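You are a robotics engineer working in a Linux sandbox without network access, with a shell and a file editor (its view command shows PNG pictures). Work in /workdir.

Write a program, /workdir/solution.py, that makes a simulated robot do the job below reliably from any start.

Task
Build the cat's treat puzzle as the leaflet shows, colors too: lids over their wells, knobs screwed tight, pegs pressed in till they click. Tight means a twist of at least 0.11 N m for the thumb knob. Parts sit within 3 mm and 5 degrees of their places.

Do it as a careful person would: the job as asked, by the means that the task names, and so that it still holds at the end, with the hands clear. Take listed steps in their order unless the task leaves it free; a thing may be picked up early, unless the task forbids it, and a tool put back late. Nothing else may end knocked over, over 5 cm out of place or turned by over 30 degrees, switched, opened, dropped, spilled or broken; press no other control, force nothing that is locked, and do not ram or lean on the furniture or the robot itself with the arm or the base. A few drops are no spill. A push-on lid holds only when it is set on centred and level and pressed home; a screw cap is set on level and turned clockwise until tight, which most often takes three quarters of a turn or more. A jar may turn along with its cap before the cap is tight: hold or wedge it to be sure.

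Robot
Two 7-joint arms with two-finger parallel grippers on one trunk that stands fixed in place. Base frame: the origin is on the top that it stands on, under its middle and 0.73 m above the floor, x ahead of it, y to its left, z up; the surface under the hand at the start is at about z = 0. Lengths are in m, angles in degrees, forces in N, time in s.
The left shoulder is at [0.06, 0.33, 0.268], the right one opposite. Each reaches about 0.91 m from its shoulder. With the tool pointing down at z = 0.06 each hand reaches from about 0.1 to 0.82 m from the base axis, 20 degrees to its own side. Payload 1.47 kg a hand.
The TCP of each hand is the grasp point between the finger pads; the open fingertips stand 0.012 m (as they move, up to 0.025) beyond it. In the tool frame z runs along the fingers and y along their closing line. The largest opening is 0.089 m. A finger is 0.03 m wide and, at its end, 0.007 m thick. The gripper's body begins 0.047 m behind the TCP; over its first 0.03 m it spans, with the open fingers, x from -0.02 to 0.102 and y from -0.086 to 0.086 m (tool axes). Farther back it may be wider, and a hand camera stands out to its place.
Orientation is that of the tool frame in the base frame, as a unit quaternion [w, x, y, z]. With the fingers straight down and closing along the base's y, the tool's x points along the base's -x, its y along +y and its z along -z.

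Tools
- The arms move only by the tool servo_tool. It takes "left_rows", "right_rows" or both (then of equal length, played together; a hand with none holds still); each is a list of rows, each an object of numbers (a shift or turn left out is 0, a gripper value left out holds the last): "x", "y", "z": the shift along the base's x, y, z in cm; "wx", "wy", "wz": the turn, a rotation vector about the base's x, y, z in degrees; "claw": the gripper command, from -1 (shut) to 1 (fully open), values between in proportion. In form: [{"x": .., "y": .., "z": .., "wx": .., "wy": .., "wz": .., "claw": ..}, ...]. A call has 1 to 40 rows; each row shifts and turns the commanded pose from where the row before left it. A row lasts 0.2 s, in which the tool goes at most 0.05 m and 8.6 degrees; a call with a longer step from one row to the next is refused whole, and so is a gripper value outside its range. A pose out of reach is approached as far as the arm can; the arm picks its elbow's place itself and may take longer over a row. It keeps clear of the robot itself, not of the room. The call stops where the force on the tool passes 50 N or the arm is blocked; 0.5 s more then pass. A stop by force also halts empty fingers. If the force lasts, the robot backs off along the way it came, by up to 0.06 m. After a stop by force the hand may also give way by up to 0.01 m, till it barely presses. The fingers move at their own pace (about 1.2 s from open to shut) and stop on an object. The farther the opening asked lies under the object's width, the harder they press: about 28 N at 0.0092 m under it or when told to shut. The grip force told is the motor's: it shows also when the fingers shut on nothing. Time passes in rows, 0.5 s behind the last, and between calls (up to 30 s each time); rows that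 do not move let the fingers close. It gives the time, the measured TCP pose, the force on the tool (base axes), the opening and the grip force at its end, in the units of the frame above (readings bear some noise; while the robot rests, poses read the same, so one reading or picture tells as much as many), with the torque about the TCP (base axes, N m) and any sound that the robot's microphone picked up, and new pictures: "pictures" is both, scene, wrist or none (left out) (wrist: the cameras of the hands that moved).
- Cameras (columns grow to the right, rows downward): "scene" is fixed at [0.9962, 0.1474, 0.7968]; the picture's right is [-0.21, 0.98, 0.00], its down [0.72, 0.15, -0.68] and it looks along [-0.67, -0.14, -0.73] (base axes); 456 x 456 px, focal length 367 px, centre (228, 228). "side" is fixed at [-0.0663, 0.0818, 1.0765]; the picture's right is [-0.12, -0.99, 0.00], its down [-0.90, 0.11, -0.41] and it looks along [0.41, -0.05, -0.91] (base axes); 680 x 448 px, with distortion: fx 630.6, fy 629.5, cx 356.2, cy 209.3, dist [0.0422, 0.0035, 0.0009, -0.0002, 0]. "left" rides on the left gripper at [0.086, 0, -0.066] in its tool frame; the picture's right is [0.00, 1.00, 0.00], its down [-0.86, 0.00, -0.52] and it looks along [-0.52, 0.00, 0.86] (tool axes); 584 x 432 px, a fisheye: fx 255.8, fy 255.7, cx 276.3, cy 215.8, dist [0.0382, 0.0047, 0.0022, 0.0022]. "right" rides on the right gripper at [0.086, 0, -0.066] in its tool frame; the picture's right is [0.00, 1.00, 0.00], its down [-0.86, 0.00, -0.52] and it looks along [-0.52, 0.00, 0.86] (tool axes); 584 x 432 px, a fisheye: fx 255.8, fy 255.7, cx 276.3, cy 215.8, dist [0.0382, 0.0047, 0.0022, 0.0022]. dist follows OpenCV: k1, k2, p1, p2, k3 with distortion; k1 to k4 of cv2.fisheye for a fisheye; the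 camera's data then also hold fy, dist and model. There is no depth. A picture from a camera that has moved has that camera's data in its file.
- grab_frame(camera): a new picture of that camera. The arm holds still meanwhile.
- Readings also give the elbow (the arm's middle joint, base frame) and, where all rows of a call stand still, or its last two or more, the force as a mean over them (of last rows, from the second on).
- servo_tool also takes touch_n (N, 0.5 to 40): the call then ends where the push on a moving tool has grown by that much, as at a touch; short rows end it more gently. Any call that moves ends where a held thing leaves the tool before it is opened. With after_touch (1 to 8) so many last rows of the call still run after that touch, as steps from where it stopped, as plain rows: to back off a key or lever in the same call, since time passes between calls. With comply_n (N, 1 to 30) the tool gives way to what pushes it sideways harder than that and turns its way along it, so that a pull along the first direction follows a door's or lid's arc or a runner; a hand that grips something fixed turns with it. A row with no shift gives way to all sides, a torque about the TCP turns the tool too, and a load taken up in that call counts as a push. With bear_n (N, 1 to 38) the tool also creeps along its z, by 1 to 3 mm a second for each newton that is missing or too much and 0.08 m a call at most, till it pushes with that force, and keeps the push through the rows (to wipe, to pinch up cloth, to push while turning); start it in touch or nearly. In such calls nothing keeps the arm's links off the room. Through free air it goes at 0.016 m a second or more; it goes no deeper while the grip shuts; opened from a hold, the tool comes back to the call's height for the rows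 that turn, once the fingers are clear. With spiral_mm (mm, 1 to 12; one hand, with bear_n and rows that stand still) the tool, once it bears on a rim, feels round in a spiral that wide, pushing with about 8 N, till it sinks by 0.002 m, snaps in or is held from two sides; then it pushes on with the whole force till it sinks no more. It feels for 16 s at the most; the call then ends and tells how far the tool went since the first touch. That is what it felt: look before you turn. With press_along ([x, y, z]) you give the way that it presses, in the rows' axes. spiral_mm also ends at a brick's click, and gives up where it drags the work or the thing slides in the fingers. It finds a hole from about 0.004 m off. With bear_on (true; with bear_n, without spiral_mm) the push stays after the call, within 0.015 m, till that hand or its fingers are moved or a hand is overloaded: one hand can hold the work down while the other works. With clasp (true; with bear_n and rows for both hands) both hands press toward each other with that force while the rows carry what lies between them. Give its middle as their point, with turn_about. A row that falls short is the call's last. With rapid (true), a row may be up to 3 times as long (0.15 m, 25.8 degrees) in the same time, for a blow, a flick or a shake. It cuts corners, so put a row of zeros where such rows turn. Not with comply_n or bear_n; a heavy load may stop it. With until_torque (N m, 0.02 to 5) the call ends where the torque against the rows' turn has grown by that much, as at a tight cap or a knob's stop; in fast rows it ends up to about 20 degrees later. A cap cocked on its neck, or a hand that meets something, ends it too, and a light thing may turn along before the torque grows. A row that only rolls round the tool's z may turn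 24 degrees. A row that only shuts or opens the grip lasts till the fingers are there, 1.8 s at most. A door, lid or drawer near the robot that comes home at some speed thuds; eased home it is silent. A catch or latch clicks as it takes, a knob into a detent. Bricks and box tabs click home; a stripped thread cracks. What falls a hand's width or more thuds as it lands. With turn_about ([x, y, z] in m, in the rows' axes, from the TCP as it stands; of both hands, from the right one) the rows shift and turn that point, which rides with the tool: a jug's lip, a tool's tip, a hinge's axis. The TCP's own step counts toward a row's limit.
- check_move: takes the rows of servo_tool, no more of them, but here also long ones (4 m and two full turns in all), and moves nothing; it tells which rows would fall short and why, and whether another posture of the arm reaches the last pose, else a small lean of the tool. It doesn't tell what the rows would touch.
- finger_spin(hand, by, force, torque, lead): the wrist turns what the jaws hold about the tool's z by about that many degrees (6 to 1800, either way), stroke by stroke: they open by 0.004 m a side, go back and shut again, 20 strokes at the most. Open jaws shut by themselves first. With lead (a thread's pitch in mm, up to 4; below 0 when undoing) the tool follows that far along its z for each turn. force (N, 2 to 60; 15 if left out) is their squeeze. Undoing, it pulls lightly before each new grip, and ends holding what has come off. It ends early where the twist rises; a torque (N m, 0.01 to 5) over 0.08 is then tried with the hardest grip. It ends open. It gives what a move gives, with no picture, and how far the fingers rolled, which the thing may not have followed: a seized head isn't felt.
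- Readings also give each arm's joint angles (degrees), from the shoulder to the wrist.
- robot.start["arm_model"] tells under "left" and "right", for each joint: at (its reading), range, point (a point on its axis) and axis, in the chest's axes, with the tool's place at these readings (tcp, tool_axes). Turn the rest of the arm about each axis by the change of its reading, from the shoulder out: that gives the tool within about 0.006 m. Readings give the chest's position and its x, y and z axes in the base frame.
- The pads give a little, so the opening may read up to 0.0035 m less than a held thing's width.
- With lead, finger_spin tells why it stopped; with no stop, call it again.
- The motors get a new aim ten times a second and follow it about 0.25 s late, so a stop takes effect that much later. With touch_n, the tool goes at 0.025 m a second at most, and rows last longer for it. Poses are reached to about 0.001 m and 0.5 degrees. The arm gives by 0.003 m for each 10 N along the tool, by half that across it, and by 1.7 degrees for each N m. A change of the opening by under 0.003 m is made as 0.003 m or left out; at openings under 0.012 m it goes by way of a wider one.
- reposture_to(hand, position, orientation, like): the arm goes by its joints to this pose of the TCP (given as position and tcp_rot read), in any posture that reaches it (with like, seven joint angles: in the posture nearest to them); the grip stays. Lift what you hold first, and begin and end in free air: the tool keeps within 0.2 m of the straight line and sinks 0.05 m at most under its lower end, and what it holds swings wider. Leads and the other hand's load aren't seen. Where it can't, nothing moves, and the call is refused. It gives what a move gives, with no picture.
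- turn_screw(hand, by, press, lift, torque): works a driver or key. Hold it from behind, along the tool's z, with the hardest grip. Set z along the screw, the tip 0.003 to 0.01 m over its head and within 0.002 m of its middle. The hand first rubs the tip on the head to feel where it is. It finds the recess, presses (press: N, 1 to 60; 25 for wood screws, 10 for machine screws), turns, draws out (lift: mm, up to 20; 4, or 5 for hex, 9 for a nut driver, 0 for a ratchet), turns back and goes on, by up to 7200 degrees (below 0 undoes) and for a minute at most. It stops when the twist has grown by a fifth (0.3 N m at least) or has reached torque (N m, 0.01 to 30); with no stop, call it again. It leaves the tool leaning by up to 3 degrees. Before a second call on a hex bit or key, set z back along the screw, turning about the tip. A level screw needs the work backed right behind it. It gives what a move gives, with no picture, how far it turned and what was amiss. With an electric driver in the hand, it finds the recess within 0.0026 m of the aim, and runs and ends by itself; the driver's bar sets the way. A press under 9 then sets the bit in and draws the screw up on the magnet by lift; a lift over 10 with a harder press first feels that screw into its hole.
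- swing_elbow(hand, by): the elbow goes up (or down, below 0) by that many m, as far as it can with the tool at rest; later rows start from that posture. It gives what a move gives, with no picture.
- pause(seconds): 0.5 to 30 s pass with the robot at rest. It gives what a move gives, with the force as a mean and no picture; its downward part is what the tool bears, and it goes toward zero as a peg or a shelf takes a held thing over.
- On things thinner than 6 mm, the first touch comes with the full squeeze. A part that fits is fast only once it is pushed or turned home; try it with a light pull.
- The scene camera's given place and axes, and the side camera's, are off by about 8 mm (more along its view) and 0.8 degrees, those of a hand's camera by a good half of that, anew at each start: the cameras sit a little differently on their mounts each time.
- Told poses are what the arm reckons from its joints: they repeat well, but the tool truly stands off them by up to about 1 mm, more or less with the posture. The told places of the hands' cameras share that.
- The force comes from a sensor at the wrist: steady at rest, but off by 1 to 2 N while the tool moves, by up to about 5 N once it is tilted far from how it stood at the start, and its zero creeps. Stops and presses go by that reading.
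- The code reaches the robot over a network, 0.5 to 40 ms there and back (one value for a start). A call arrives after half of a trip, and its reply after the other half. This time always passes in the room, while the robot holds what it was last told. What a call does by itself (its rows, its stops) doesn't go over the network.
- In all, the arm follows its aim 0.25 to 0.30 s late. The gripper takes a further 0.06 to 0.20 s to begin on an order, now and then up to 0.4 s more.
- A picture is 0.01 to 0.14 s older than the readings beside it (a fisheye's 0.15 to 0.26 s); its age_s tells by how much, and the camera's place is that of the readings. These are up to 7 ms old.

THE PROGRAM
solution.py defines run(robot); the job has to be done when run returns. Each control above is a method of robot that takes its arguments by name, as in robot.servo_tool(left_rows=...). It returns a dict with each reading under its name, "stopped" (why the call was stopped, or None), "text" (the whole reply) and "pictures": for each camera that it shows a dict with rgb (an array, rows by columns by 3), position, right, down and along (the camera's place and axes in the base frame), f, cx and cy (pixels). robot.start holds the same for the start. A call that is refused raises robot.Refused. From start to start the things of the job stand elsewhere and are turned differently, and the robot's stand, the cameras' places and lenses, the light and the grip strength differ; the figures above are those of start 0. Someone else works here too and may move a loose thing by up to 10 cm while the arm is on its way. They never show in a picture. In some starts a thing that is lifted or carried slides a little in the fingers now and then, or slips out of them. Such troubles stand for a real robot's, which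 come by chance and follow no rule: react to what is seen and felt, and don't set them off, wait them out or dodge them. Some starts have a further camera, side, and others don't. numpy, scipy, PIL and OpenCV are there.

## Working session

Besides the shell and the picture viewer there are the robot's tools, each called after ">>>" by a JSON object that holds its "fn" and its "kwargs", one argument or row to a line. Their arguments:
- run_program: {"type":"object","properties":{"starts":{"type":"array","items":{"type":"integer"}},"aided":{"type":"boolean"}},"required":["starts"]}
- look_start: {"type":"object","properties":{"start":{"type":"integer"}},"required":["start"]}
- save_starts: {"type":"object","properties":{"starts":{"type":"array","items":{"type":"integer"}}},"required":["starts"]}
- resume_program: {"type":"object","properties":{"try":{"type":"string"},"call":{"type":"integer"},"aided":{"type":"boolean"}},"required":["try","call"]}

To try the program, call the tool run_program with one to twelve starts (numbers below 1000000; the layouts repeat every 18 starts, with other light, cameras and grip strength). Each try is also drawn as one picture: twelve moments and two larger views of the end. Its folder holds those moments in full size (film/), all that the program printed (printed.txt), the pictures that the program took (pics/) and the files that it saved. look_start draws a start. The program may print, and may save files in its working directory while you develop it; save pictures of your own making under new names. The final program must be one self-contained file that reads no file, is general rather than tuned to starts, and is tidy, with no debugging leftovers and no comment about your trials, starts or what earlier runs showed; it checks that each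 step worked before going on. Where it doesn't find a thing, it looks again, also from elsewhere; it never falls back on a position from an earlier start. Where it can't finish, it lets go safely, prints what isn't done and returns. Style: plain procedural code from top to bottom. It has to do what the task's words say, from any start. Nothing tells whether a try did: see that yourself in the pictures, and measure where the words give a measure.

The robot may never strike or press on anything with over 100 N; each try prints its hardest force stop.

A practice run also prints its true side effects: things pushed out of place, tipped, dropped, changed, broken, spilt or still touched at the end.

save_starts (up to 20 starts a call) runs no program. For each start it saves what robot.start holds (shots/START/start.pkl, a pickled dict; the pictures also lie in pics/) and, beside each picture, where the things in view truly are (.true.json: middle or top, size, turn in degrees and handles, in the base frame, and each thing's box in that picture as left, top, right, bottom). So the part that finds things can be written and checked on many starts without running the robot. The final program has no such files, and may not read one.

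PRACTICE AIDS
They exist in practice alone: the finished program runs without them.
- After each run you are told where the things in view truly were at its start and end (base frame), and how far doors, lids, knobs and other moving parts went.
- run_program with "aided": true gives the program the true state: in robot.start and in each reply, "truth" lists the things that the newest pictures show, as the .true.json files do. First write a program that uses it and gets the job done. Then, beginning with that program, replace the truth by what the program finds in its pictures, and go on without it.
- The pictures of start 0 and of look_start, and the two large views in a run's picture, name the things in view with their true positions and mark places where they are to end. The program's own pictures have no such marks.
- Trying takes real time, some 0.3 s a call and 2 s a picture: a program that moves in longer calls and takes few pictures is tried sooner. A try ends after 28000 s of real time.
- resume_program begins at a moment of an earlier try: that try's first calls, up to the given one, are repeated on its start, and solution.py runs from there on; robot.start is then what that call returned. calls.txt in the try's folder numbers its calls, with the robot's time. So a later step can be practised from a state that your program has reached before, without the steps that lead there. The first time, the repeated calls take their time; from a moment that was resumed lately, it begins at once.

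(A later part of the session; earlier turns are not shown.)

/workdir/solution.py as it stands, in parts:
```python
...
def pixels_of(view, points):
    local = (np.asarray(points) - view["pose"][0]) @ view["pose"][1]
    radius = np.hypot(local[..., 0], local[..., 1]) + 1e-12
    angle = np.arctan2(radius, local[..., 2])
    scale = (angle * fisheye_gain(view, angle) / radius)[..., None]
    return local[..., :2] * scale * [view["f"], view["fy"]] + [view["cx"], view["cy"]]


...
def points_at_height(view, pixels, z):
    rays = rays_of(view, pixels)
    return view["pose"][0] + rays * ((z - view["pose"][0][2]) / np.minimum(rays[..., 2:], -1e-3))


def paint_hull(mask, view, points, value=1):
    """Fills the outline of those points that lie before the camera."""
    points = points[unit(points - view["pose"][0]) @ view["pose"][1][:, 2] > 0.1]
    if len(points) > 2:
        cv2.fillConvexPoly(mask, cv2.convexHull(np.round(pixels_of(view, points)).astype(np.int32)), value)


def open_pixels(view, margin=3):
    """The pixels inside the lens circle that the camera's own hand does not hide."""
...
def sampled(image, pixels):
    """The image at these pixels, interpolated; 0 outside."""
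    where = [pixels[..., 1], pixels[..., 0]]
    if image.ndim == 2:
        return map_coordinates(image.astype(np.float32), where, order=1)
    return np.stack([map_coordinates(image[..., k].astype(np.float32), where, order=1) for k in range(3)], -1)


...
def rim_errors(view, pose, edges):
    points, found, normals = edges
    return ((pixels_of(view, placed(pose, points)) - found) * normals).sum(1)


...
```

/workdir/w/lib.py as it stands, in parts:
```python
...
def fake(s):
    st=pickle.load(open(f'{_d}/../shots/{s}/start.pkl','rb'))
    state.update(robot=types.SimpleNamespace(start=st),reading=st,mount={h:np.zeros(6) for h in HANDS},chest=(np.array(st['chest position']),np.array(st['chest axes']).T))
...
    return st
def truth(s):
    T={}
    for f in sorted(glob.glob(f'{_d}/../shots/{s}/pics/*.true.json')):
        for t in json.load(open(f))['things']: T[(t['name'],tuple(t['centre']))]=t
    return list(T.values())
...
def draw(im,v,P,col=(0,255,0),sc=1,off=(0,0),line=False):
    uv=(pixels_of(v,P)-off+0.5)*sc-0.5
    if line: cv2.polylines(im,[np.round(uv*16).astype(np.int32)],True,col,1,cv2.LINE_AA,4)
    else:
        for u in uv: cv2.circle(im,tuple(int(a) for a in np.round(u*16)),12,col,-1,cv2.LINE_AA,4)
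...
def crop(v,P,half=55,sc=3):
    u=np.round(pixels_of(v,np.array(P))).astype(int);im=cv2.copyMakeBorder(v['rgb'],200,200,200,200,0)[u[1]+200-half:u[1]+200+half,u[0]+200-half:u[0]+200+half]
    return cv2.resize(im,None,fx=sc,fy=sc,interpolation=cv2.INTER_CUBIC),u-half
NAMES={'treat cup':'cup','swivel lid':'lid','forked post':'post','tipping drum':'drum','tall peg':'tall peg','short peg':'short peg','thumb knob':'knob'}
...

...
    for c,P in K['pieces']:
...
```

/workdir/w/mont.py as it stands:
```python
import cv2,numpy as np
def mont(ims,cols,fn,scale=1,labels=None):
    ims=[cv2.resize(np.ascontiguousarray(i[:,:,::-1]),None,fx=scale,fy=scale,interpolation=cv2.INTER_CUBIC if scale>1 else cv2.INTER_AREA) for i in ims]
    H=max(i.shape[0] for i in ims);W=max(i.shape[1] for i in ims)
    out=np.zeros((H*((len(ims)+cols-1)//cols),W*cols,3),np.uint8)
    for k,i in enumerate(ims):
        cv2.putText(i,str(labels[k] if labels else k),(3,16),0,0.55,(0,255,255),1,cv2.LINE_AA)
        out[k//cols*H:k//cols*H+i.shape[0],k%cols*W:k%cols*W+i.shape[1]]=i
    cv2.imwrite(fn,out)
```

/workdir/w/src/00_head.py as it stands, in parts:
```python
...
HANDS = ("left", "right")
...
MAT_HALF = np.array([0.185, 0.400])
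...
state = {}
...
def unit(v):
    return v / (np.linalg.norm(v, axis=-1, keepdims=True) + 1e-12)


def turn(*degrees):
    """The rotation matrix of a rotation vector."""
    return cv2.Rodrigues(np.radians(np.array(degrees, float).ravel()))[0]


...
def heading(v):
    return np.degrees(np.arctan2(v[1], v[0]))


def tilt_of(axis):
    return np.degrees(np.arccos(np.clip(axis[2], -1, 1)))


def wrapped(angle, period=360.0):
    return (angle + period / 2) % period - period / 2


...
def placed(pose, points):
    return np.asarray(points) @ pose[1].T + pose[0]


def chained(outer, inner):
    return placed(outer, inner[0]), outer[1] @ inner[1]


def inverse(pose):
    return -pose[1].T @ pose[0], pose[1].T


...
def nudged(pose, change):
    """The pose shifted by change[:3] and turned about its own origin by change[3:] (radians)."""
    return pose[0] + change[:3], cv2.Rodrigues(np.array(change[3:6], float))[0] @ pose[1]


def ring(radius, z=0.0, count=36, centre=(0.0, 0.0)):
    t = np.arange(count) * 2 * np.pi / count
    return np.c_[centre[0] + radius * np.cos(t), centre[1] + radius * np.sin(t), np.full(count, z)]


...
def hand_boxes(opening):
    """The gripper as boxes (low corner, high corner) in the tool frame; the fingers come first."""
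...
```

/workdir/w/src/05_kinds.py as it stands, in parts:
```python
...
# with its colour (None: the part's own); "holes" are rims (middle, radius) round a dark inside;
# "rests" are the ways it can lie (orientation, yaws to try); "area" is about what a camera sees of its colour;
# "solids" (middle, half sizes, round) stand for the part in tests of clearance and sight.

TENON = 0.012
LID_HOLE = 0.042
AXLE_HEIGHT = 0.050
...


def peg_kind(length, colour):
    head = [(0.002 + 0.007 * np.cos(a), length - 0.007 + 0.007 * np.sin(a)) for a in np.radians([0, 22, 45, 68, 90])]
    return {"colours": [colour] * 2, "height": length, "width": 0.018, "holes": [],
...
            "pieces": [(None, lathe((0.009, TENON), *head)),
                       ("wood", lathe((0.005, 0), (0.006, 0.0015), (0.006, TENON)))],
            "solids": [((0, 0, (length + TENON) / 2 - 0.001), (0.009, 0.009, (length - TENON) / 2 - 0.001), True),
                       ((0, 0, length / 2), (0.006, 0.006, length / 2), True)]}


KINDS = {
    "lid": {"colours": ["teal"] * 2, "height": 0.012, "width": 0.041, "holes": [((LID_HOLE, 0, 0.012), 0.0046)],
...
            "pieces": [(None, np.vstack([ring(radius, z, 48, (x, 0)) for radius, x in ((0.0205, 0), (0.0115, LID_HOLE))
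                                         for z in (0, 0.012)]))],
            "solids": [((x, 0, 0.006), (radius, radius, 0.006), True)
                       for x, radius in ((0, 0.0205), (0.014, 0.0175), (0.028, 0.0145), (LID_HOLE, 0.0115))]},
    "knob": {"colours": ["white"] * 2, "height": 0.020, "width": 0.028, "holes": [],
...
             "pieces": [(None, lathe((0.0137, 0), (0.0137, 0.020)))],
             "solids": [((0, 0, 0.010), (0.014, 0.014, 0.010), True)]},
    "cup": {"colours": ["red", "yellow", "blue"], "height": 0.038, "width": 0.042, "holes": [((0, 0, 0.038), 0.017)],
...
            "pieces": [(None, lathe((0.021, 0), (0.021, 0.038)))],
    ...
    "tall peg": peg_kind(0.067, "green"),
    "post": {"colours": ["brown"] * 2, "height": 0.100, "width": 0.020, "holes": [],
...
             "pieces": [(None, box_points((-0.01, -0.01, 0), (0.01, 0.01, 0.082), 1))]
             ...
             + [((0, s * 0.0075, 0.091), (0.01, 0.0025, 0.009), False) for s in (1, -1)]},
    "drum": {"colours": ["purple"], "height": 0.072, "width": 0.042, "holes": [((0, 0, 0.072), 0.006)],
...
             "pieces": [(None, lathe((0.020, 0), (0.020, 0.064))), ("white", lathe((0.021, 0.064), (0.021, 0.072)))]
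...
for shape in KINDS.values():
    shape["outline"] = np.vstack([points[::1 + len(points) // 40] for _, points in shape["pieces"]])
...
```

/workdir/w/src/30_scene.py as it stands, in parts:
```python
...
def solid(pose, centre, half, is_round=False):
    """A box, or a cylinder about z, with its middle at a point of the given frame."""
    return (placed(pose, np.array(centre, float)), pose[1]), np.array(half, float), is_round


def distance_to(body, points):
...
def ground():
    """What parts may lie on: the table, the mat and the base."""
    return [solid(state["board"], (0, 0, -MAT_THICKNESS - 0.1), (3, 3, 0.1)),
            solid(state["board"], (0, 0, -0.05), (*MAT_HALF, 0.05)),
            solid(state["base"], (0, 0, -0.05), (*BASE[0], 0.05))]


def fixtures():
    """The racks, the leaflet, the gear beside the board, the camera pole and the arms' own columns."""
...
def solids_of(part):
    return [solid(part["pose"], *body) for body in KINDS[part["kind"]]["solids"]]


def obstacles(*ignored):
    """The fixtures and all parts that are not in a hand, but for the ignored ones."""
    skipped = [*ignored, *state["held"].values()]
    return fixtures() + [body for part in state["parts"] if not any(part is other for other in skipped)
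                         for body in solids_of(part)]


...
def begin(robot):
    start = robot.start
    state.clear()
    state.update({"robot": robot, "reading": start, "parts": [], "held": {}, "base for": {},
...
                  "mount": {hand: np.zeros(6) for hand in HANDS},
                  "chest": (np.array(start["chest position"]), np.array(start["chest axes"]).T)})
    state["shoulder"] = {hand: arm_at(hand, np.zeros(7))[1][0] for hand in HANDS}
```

View /workdir/w/v.png

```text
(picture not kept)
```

```bash
cd /workdir/w; cat > src/40_parts.py <<'E'
# ---------------------------------------------------------------- seeing the parts

def tints_of(view):
    """For each colour, how surely each pixel shows it (0 to 1). The blue mat sets the white balance."""
    if "tints" not in view:
        smooth = cv2.GaussianBlur(view["rgb"].astype(np.float32), (0, 0), 0.8) + 3
        r, b, light = np.log(smooth[..., 0] / smooth[..., 1]), np.log(smooth[..., 2] / smooth[..., 1]), smooth.mean(2)
        mat = (b - r > 0.16) & (b - r < 0.55) & (r < 0) & (b > 0.02) & (light > 45)
        if mat.sum() > 1500:
            state["balance"][view["hand"]] = (np.median(r[mat]) + 0.2, np.median(b[mat]) - 0.165,
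                                              np.percentile(light[mat], 75))
        red_cast, blue_cast, level = state["balance"][view["hand"]]
        r, b, light = r - red_cast, b - blue_cast, light / level
        rules = {"teal": (-0.50 - r, 0.16 - abs(b)),
                 "green": (-0.14 - r, -0.23 - b),
                 "orange": (r - 0.40, -0.30 - b, r + 0.32 * b - 0.2, light - 0.3),
                 "red": (r - 0.42, b + 0.22, 0.42 - b),
                 "yellow": (-0.5 - b, r + 0.1, -0.32 * b - r),
                 "blue": (b - 0.25, -0.04 - r, b + 0.6 * r - 0.11),
                 "purple": (b - 0.2, r - 0.02, b - 0.7 * r),
                 "white": (0.1 - abs(r), 0.1 - abs(b), (light - 0.42) / 3),
                 "brown": (r - 0.1, 0.02 - b, 0.56 - r, 1.5 * (r + 0.6 * b - 0.07), (0.95 - light) / 3),
                 "wood": (r - 0.04, -0.1 - b, 0.38 - r, b + 0.65)}
        view["tints"] = {name: np.clip(0.5 + 8 * np.minimum.reduce(rule), 0, 1) for name, rule in rules.items()}
        view["soft"] = cv2.GaussianBlur(view["rgb"].astype(np.float32), (0, 0), 0.6)
    return view["tints"]


def crosses(body, origin, points):
    """Whether the line of sight from the origin to each point passes through the body."""
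    (position, rotation), half, is_round = body
    half = half - 0.0008
    start, ray = (origin - position) @ rotation, (points - origin) @ rotation + 1e-12
    first, second = (-half - start) / ray, (half - start) / ray
    enter, leave = np.minimum(first, second).max(1), np.maximum(first, second).min(1)
    if is_round:
        square = (ray[:, :2] ** 2).sum(1)
        middle = -(ray[:, :2] @ start[:2]) / square
        spread = np.sqrt(np.maximum(middle ** 2 - (start[:2] @ start[:2] - half[0] ** 2) / square, 0))
        enter, leave = np.maximum(enter, middle - spread), np.minimum(leave, middle + spread)
    return np.maximum(enter, 0) < np.minimum(leave, 1)


def screens_for(view, part):
    """What can stand between the camera and the part."""
    origin, middle = view["pose"][0], middle_of(part)
    bodies = ground()[1:] + obstacles(part, *part.get("twins", ()))
    bodies += [solid(view["tool"], (low + high) / 2, np.abs(high - low) / 2 + 0.001)
               for low, high in hand_boxes(view["opening"] + 0.002)[:11]]
    sight = np.linspace(origin, middle, 16)
    return [body for body in bodies if distance_to(body, sight).min() < 0.07]


def in_sight(view, points, screens):
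    pixels = pixels_of(view, points)
    seen = (np.linalg.norm(pixels - [view["cx"], view["cy"]], axis=1) < 1.1 * view["f"])
    seen &= ((pixels > 3) & (pixels < np.array(view["rgb"].shape[1::-1]) - 4)).all(1)
    for body in screens:
        seen &= ~crosses(body, view["pose"][0], points)
    return seen


def contour_of(view, part, screens):
    """The part's visible outlines and hole rims, as (colour, is a hole, points, outward normals)."""
    kind, pose = KINDS[part["kind"]], part["pose"]
    loops = [(colour, False, points) for colour, points in kind["pieces"]]
    if (view["pose"][0] - middle_of(part)) @ pose[1][:, 2] > 0.03:
        loops += [(kind["pieces"][len(kind["pieces"]) > 1][0], True, ring(radius) + centre)
                  for centre, radius in kind["holes"]]
    screens = screens + solids_of(part)
    contour = []
    for colour, is_hole, points in loops:
        pixels = pixels_of(view, placed(pose, points))
        hull = cv2.convexHull(pixels.astype(np.float32), returnPoints=False)[:, 0]
        hull = np.r_[hull, hull[0]]
        length = np.r_[0, np.cumsum(np.linalg.norm(np.diff(pixels[hull], axis=0), axis=1))]
        stops = np.linspace(0, length[-1], int(np.clip(length[-1] / 3, 10, 90)), endpoint=False)
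        here, ahead = (np.stack([np.interp(stops + s, length, points[hull, k]) for k in range(3)], -1)
                       for s in (0.1, 0.3))
        normals = unit(pixels_of(view, placed(pose, ahead)) - pixels_of(view, placed(pose, here)))[:, ::-1] * [1, -1]
        seen = in_sight(view, placed(pose, here), screens)
        contour.append((colour or part["colour"], is_hole, here[seen], normals[seen] * (-1 if is_hole else 1)))
    return [loop for loop in contour if len(loop[2])]


def contour_edges(view, part, screens, reach):
    """For each contour point the best edge along its normal: (points, edge pixels, normals, trust)."""
    tints, offsets, found = tints_of(view), np.arange(-reach - 3, reach + 3.1, 0.5), []
    for colour, is_hole, points, normals in contour_of(view, part, screens):
        pixels = pixels_of(view, placed(part["pose"], points))
        lines = pixels[:, None] + offsets[:, None] * normals[:, None]
        shades, tint = sampled(view["soft"], lines), sampled(tints[colour], lines)
        change = shades[:, 2:] - shades[:, :-2]
        slope = np.maximum(-change.sum(2), 0) / 1.7 if is_hole else np.linalg.norm(change, axis=2)
        contrast = np.tanh(slope[:, 4:-4] / (3 + 0.1 * shades[:, 5:-5].mean(2)))
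        inside, outside = np.maximum(tint[:, :-10], tint[:, 2:-8]), np.minimum(tint[:, 8:-2], tint[:, 10:])
        trust = contrast * (0.25 + 0.75 * inside) * (1 if is_hole else 1 - 0.6 * outside)
        peaks = (slope[:, 4:-4] >= slope[:, 3:-5]) & (slope[:, 4:-4] >= slope[:, 5:-3])
        best = (trust * peaks * np.exp(-0.5 * (offsets[5:-5] / (reach + 1)) ** 2)).argmax(1)
        rows = np.arange(len(best))
        before, peak, after = (slope[rows, best + 4 + k] for k in (-1, 0, 1))
        fine = np.clip(0.5 * (before - after) / np.minimum(before - 2 * peak + after, -1e-9), -1, 1)
        found.append((points, pixels + (offsets[best + 5] + 0.5 * fine)[:, None] * normals, normals,
                      (trust * peaks)[rows, best]))
    if not found:
        return np.zeros((0, 3)), np.zeros((0, 2)), np.zeros((0, 2)), np.zeros(0)
    return tuple(np.concatenate(column) for column in zip(*found))


def middle_of(part):
    return placed(part["pose"], KINDS[part["kind"]]["middle"])


def fitted(part, views, reaches=(8, 5, 3, 2), slack=(0.02, 0.02, 0.02, 30, 30, 30), axes=np.eye(3)):
    """The part moved till its contour lies on the pictures' edges, with the share that does as its score.

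    slack tells how far its middle may be off and it may be turned, along and about the given axes.
    """
    middle = KINDS[part["kind"]]["middle"]
    start = (middle_of(part), part["pose"][1])
    stiffness = 1.5 / np.r_[slack[:3], np.radians(slack[3:])]
    screens = [screens_for(view, part) for view in views]

    def pose_for(change):
        return chained(nudged(start, np.r_[axes @ change[:3], axes @ change[3:]]), (-middle, np.eye(3)))

    def misses(change):
        return np.concatenate([rim_errors(view, pose_for(change), found[:3]) for view, found in zip(views, edges)])

    change = np.zeros(6)
    for reach in reaches:
        edges = [contour_edges(view, dict(part, pose=pose_for(change)), bodies, reach)
                 for view, bodies in zip(views, screens)]
        trust = np.concatenate([found[3] for found in edges])
        for _ in range(4):
            errors = misses(change)
            slopes = np.stack([(misses(change + step) - errors) / 1e-5 for step in 1e-5 * np.eye(6)], 1)
            weights = trust ** 2 / (1 + (errors / (0.25 * reach)) ** 2)
            change = change - np.linalg.solve(slopes.T @ (weights[:, None] * slopes) + np.diag(stiffness ** 2),
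                                              slopes.T @ (weights * errors) + stiffness ** 2 * change)
    agree = trust * np.exp(-0.5 * misses(change) ** 2)
    scores = [share.sum() / (len(share) + 10) for share in np.split(agree, np.cumsum([len(e[3]) for e in edges])[:-1])]
    return dict(part, pose=pose_for(change), score=float(agree.sum() / (len(agree) + 10)), scores=scores,
                shown=[len(found[3]) for found in edges])


def floor_under(point):
    """The height of the table, the mat, the base or a rack under the point."""
    bodies = ground() + fixtures()[:2]
    tops = [body[0][0][2] + body[1][2] for body in bodies]
    return max(top for top, body in zip(tops, bodies) if distance_to(body, np.array([[*point[:2], top - 0.001]]))[0] < 0)


def overlap(view, part, mask, usable):
    """How well the pieces in the part's own colour cover a mask, where the picture is usable."""
    drawn = np.zeros(mask.shape, np.uint8)
    paint_own(drawn, view, part)
    x, y, width, height = cv2.boundingRect(drawn)
    window = np.s_[max(y - 5, 0):y + height + 5, max(x - 5, 0):x + width + 5]
    drawn, mask = (drawn[window] > 0) & usable[window], mask[window] > 0
    return (drawn & mask).sum() / ((drawn | mask).sum() + 20)


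def paint_own(mask, view, part, value=1):
    for colour, points in KINDS[part["kind"]]["pieces"]:
        if colour is None:
            paint_hull(mask, view, placed(part["pose"], points), value)


def guesses_at(view, pixel, kind, colour):
    """The ways in which such a part could rest with the middle of its colour at this pixel."""
    shape = KINDS[kind]
    own = np.vstack([points for tint, points in shape["pieces"] if tint is None])
    centre = (own.min(0) + own.max(0)) / 2
    floor = floor_under(points_at_height(view, pixel, state["board"][0][2] + 0.015))
    for rest, yaws in shape["rests"]:
        height = floor + (rest @ centre)[2] - (shape["outline"] @ rest.T)[:, 2].min()
        for yaw in yaws:
            rotation = turn(0, 0, yaw) @ rest
            position = points_at_height(view, pixel, height) - rotation @ centre
            yield {"kind": kind, "colour": colour, "pose": (position, rotation)}


def in_work_area(point):
    x, y, _ = placed(inverse(state["board"]), point)
    return -MAT_HALF[0] - 0.09 < x < MAT_HALF[0] + 0.19 and -MAT_HALF[1] - 0.2 < y < MAT_HALF[1] + 0.09


def candidates_in(view, kind, colour, known=()):
    """Parts of this kind and colour that the picture shows, but for the known ones."""
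    usable = open_pixels(view)
    mask = ((tints_of(view)[colour] > 0.5) & usable).astype(np.uint8)
    mask = cv2.morphologyEx(cv2.morphologyEx(mask, cv2.MORPH_OPEN, np.ones((2, 2))), cv2.MORPH_CLOSE, np.ones((3, 3)))
    for part in known:
        paint_own(mask, view, part, 0)
    mask = cv2.morphologyEx(mask, cv2.MORPH_OPEN, np.ones((3, 3)))
    count, labels, stats, centres = cv2.connectedComponentsWithStats(mask)
    standing = fixtures()[2:4] + fixtures()[7:]
    found = []
    for k in 1 + np.argsort(-stats[1:, cv2.CC_STAT_AREA])[:25]:
        spot = points_at_height(view, centres[k], state["board"][0][2] + KINDS[kind]["height"] / 3)
        size = stats[k, cv2.CC_STAT_AREA] * (np.linalg.norm(spot - view["pose"][0]) / view["f"]) ** 2
        size /= KINDS[kind]["area"]
        if not (0.15 < size < 4 and in_work_area(spot) and in_sight(view, spot[None], standing)[0]):
            continue
        blob = np.argwhere(labels == k)[:, ::-1].astype(float)
        spread = np.linalg.svd(blob - centres[k], full_matrices=False)
        lengthwise = spread[2][0] * spread[1][0] / np.sqrt(len(blob))
        seeds = [centres[k]] + ([centres[k] + lengthwise, centres[k] - lengthwise] if size > 1.3 else [])
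        guesses = [guess for seed in seeds for guess in guesses_at(view, seed, kind, colour)]
        guesses.sort(key=lambda guess: -overlap(view, guess, mask, usable))
        fits = [settled(dict(guess, twins=loose_parts(kind, colour)), [view]) for guess in varied(guesses)]
        for fit in fits:
            fit["cover"] = overlap(view, fit, mask, usable)
        found.append(max(fits, key=merit))
    return [part for part in found if part["cover"] > 0.25 and part["score"] > 0.2]


def varied(guesses, count=4):
    """The first few guesses whose orientations differ clearly."""
    chosen = []
    for guess in guesses:
        if all(np.trace(guess["pose"][1].T @ other["pose"][1]) < 2.8 for other in chosen):
            chosen.append(guess)
        if len(chosen) == KINDS[guess["kind"]].get("guesses", count):
            break
    return chosen


def settled(part, views):
    """The part fitted on the understanding that it rests about as guessed."""
    return fitted(part, views, (8, 4, 2), (0.02, 0.02, 0.002, 4, 4, 30))


def merit(part):
    return part["score"] + 0.3 * part.get("cover", 0)


def loose_parts(kind, colour):
    return [part for part in state["parts"] if (part["kind"], part["colour"]) == (kind, colour) and not part.get("built")]


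E
python3 - <<'E'
s=open('src/05_kinds.py').read()
s=s.replace('''"solids" (middle''','''"rests" are the ways it can lie (orientation, yaws to try); "area" is about what a camera sees of its colour;
# "solids" (middle''')
s=s.replace('''AXLE_HEIGHT = 0.050
''','''AXLE_HEIGHT = 0.050
UPRIGHT, ON_SIDE, ON_HEAD = np.eye(3), turn(90, 0, 0), turn(180, 0, 0)
ALL_ROUND, HALF_ROUND = range(0, 360, 15), range(0, 180, 15)
''')
s=s.replace('''"width": 0.018, "holes": [],''','''"width": 0.018, "holes": [],
            "rests": [(ON_SIDE, ALL_ROUND)], "area": 0.018 * (length - TENON),''')
s=s.replace('''0.012), 0.0046)],''','''0.012), 0.0046)],
            "rests": [(UPRIGHT, ALL_ROUND)], "area": 0.0024,''')
s=s.replace('''"width": 0.028, "holes": [],''','''"width": 0.028, "holes": [],
             "rests": [(UPRIGHT, [0])], "area": 0.0008,''')
s=s.replace('''0.038), 0.017)],''','''0.038), 0.017)],
            "rests": [(UPRIGHT, [0])], "area": 0.0019,''')
s=s.replace('''"width": 0.020, "holes": [],''','''"width": 0.020, "holes": [],
             "rests": [(UPRIGHT, HALF_ROUND)], "area": 0.0015, "guesses": 6,''')
s=s.replace('''0.072), 0.006)],''','''0.072), 0.006)],
             "rests": [(UPRIGHT, HALF_ROUND)], "area": 0.0012, "guesses": 6,''')
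s=s.replace('''shape["pieces"]])
''','''shape["pieces"]])
    shape["middle"] = (shape["outline"].min(0) + shape["outline"].max(0)) / 2
''')
open('src/05_kinds.py','w').write(s)
s=open('src/30_scene.py').read()
s=s.replace('''"base for": {},''','''"base for": {},
                  "balance": {hand: (0.0, 0.0, 130.0) for hand in HANDS},''')
open('src/30_scene.py','w').write(s)
s=open('lib.py').read()
s=s.replace("    return st\n","    begin(state['robot'])\n    return st\n")
s+='''
def outline(im,v,part,sc=1,off=(0,0),col=(0,255,0)):
    K=KINDS[part['kind']];p=part['pose']
    for c,P in K['pieces']:
        W=placed(p,P);h=cv2.convexHull(pixels_of(v,W).astype(np.float32),returnPoints=False)[:,0];W=W[h]
        W=np.vstack([np.linspace(a,b,5,endpoint=False) for a,b in zip(W,np.roll(W,-1,0))]);draw(im,v,W,col,sc,off,True)
    for c,r in K['holes']: draw(im,v,placed(p,ring(r)+c),(255,0,255),sc,off,True)
def shown(v,part,half=65,sc=2):
    im,off=crop(v,middle_of(part),half,sc);outline(im,v,part,sc,off);return im
def versus(part,T):
    c=middle_of(part);t=min([t for t in T if NAMES.get(t['name'])==part['kind']],key=lambda t:np.linalg.norm(c-t['centre']))
    R=part['pose'][1]
    if 'peg' in part['kind']: dy=wrapped(heading(R[:,2])-t['yaw']-90,180);dt=abs(tilt_of(R[:,2])-90)-abs(t['tilt']-90)
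    else: dy=0 if part['kind'] in('cup','knob') else wrapped(heading(R[:,0])-t['yaw']-180*(part['kind']=='lid'),360 if part['kind']=='lid' else 180);dt=tilt_of(R[:,2])-t['tilt']
    return f"{part['kind']:9s} {part['colour']:6s} at {np.array(t['centre'])} err {((c-t['centre'])*1000).round(1)} yaw {dy:.1f} tilt {dt:.1f} score {part.get('score',0):.2f} cover {part.get('cover',0):.2f}"
'''
open('lib.py','w').write(s)
E
cat > t8.py <<'E'
from lib import *
import sys
out=[]
for s in (0,5,12):
    fake(s);D,cal,st=pickle.load(open(f'data{s}.pkl','rb'));state.update(st);T=truth(s);ims=[]
    for t,V in D:
        k=NAMES[t['name']];state['base']=st['base for'][V[0]['hand']];t0=time.time()
        C=[c for col in set(KINDS[k]['colours']) for c in candidates_in(V[0],k,col)]
        if not C: print('NONE',t);continue
        c=min(C,key=lambda c:np.linalg.norm(middle_of(c)-t['centre']))
        f=fitted(c,V);print(s,versus(f,T),round(c['score'],2),len(C),round(time.time()-t0,2));out.append((s,f,V))
        ims+=[shown(v,f) for v in V]
    mont(ims,7,f'v{s}.png')
pickle.dump(out,open('fits.pkl','wb'))
E
python3 t8.py
```

```text
0 cup       yellow at [0.206 0.095 0.028] err [-1.2  1.   0.9] yaw 0.0 tilt 3.2 score 0.52 cover 0.76 0.53 2 0.21
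0 cup       red    at [0.206 0.254 0.028] err [-0.8  0.1  1.5] yaw 0.0 tilt 2.7 score 0.51 cover 0.77 0.58 3 0.16
0 post      brown  at [0.475 0.28  0.059] err [-1.3  1.2 16. ] yaw -90.0 tilt 0.9 score 0.30 cover 0.65 0.25 2 0.32
0 post      brown  at [0.475 0.35  0.059] err [-0.5  1.1 -0.2] yaw 0.4 tilt 0.5 score 0.47 cover 0.79 0.32 2 0.33
0 cup       blue   at [0.253 0.356 0.028] err [-1.4  1.7  6.8] yaw 0.0 tilt 2.0 score 0.42 cover 0.94 0.75 1 0.16
NONE {'name': 'tipping drum', 'centre': [0.326, 0.447, 0.045], 'size': [0.106, 0.042, 0.072], 'yaw': -176.0, 'tilt': 0, 'foot_top_z': [0.009, 0.081]}
0 tall peg  green  at [ 0.491 -0.097  0.018] err [ 0.9 -1.1  0.4] yaw -0.4 tilt 0.1 score 0.79 cover 0.89 0.78 1 0.17
0 knob      white  at [ 0.22  -0.133  0.019] err [ 0.2 -1.2 -0.2] yaw 0.0 tilt 0.6 score 0.66 cover 0.87 0.62 2 0.14
0 short peg orange at [ 0.339 -0.218  0.018] err [ 0.2 -1.3  0.4] yaw 1.2 tilt 0.8 score 0.85 cover 0.84 0.79 2 0.27
0 knob      white  at [ 0.213 -0.246  0.019] err [ 0.2 -1.  -0.4] yaw 0.0 tilt 0.5 score 0.71 cover 0.90 0.76 2 0.13
0 tall peg  green  at [ 0.377 -0.247  0.018] err [ 0.3 -1.5 -0.1] yaw -0.0 tilt 0.1 score 0.73 cover 0.81 0.75 1 0.17
0 lid       teal   at [ 0.554 -0.324  0.013] err [ 0.4 -1.4  0.2] yaw 0.6 tilt -0.4 score 0.65 cover 0.91 0.52 2 0.24
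0 short peg orange at [ 0.429 -0.347  0.018] err [ 0.4 -0.8  0.9] yaw -0.2 tilt 0.7 score 0.66 cover 0.86 0.56 1 0.17
0 lid       teal   at [ 0.361 -0.35   0.015] err [ 0.1 -0.6  0.1] yaw -0.3 tilt 0.4 score 0.68 cover 0.90 0.71 2 0.26
5 cup       blue   at [0.204 0.153 0.028] err [-1.3 -0.9  0.8] yaw 0.0 tilt 2.2 score 0.60 cover 0.88 0.59 3 0.16
5 post      brown  at [0.475 0.28  0.059] err [-0.9 -0.6 14.8] yaw -1.5 tilt 0.9 score 0.33 cover 0.59 0.32 2 0.45
5 cup       yellow at [0.293 0.302 0.028] err [-0.9 -0.8  1.3] yaw 0.0 tilt 3.7 score 0.58 cover 0.88 0.64 3 0.18
5 post      brown  at [0.475 0.35  0.059] err [-0.8 -1.2 -0.5] yaw 89.0 tilt 0.3 score 0.48 cover 0.82 0.46 2 0.35
5 cup       red    at [0.195 0.359 0.028] err [-1.2 -0.8  1. ] yaw 0.0 tilt 2.9 score 0.71 cover 0.89 0.73 3 0.19
NONE {'name': 'tipping drum', 'centre': [0.368, 0.413, 0.045], 'size': [0.106, 0.042, 0.072], 'yaw': -127.0, 'tilt': 0, 'foot_top_z': [0.009, 0.081]}
5 tall peg  green  at [ 0.524 -0.147  0.018] err [ 1.7 -0.4  0.6] yaw -0.2 tilt 0.0 score 0.75 cover 0.76 0.68 2 0.27
5 knob      white  at [ 0.218 -0.16   0.019] err [ 1.  -0.7 -0. ] yaw 0.0 tilt 1.6 score 0.73 cover 0.89 0.76 1 0.14
5 lid       teal   at [ 0.375 -0.179  0.015] err [ 0.9 -0.5  0.5] yaw 0.1 tilt 1.2 score 0.66 cover 0.92 0.76 2 0.35
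5 lid       teal   at [ 0.432 -0.288  0.015] err [ 1.4 -0.5  0.4] yaw 1.4 tilt 0.3 score 0.55 cover 0.88 0.57 2 0.25
5 short peg orange at [ 0.534 -0.288  0.018] err [ 1.7 -0.8  0.3] yaw 0.3 tilt 1.1 score 0.77 cover 0.92 0.82 2 0.31
5 knob      white  at [ 0.26  -0.332  0.019] err [ 0.9 -0.4 -0.4] yaw 0.0 tilt 1.0 score 0.61 cover 0.76 0.55 2 0.12
5 tall peg  green  at [ 0.409 -0.366  0.009] err [ 1.6 -0.8  0.5] yaw -0.2 tilt 0.7 score 0.54 cover 0.85 0.61 2 0.24
5 short peg orange at [ 0.374 -0.395  0.009] err [ 0.6 -1.4  0.3] yaw 0.2 tilt 1.2 score 0.75 cover 0.78 0.68 2 0.23
12 cup       red    at [0.187 0.255 0.028] err [2.2 0.4 1.8] yaw 0.0 tilt 2.5 score 0.56 cover 0.76 0.54 3 0.12
12 post      brown  at [0.475 0.28  0.059] err [ 1.2  1.3 15.1] yaw -88.4 tilt 2.0 score 0.37 cover 0.63 0.35 2 0.75
12 post      brown  at [0.475 0.35  0.059] err [1.1 0.6 4.9] yaw 86.5 tilt 0.1 score 0.45 cover 0.75 0.39 2 1.17
12 cup       blue   at [0.211 0.418 0.028] err [1.4 1.1 0.5] yaw 0.0 tilt 2.3 score 0.60 cover 0.78 0.58 3 0.2
NONE {'name': 'tipping drum', 'centre': [0.522, 0.432, 0.045], 'size': [0.106, 0.042, 0.072], 'yaw': -84.0, 'tilt': 0, 'foot_top_z': [0.009, 0.081]}
12 cup       yellow at [0.311 0.465 0.025] err [ 4.   4.  -3.4] yaw 0.0 tilt -12.3 score 0.29 cover 0.42 0.38 2 0.19
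12 tall peg  green  at [ 0.521 -0.142  0.018] err [-0.6 -0.4  0.4] yaw -0.3 tilt 0.2 score 0.81 cover 0.84 0.77 2 0.26
12 knob      white  at [ 0.251 -0.157  0.019] err [-1.3  0.5  0.6] yaw 0.0 tilt 1.0 score 0.70 cover 0.89 0.72 1 0.14
12 short peg orange at [ 0.417 -0.182  0.018] err [-0.9  0.1  0.5] yaw 0.3 tilt 0.4 score 0.84 cover 0.80 0.81 2 0.25
12 lid       teal   at [ 0.322 -0.221  0.015] err [-1.1  0.   0.7] yaw -1.0 tilt 1.3 score 0.61 cover 0.89 0.6 1 0.2
12 short peg orange at [ 0.386 -0.239  0.018] err [-0.8 -0.7  0.6] yaw -0.4 tilt 0.0 score 0.78 cover 0.86 0.73 2 0.37
12 tall peg  green  at [ 0.538 -0.274  0.018] err [-1.1 -0.3  0.8] yaw 0.1 tilt 0.4 score 0.68 cover 0.81 0.64 2 0.3
12 knob      white  at [ 0.265 -0.298  0.019] err [-0.9  0.4  0.6] yaw 0.0 tilt 1.0 score 0.74 cover 0.90 0.6 1 0.16
12 lid       teal   at [ 0.358 -0.365  0.012] err [-0.9 -0.5  0.1] yaw -0.2 tilt -0.8 score 0.66 cover 0.92 0.68 1 0.23
```

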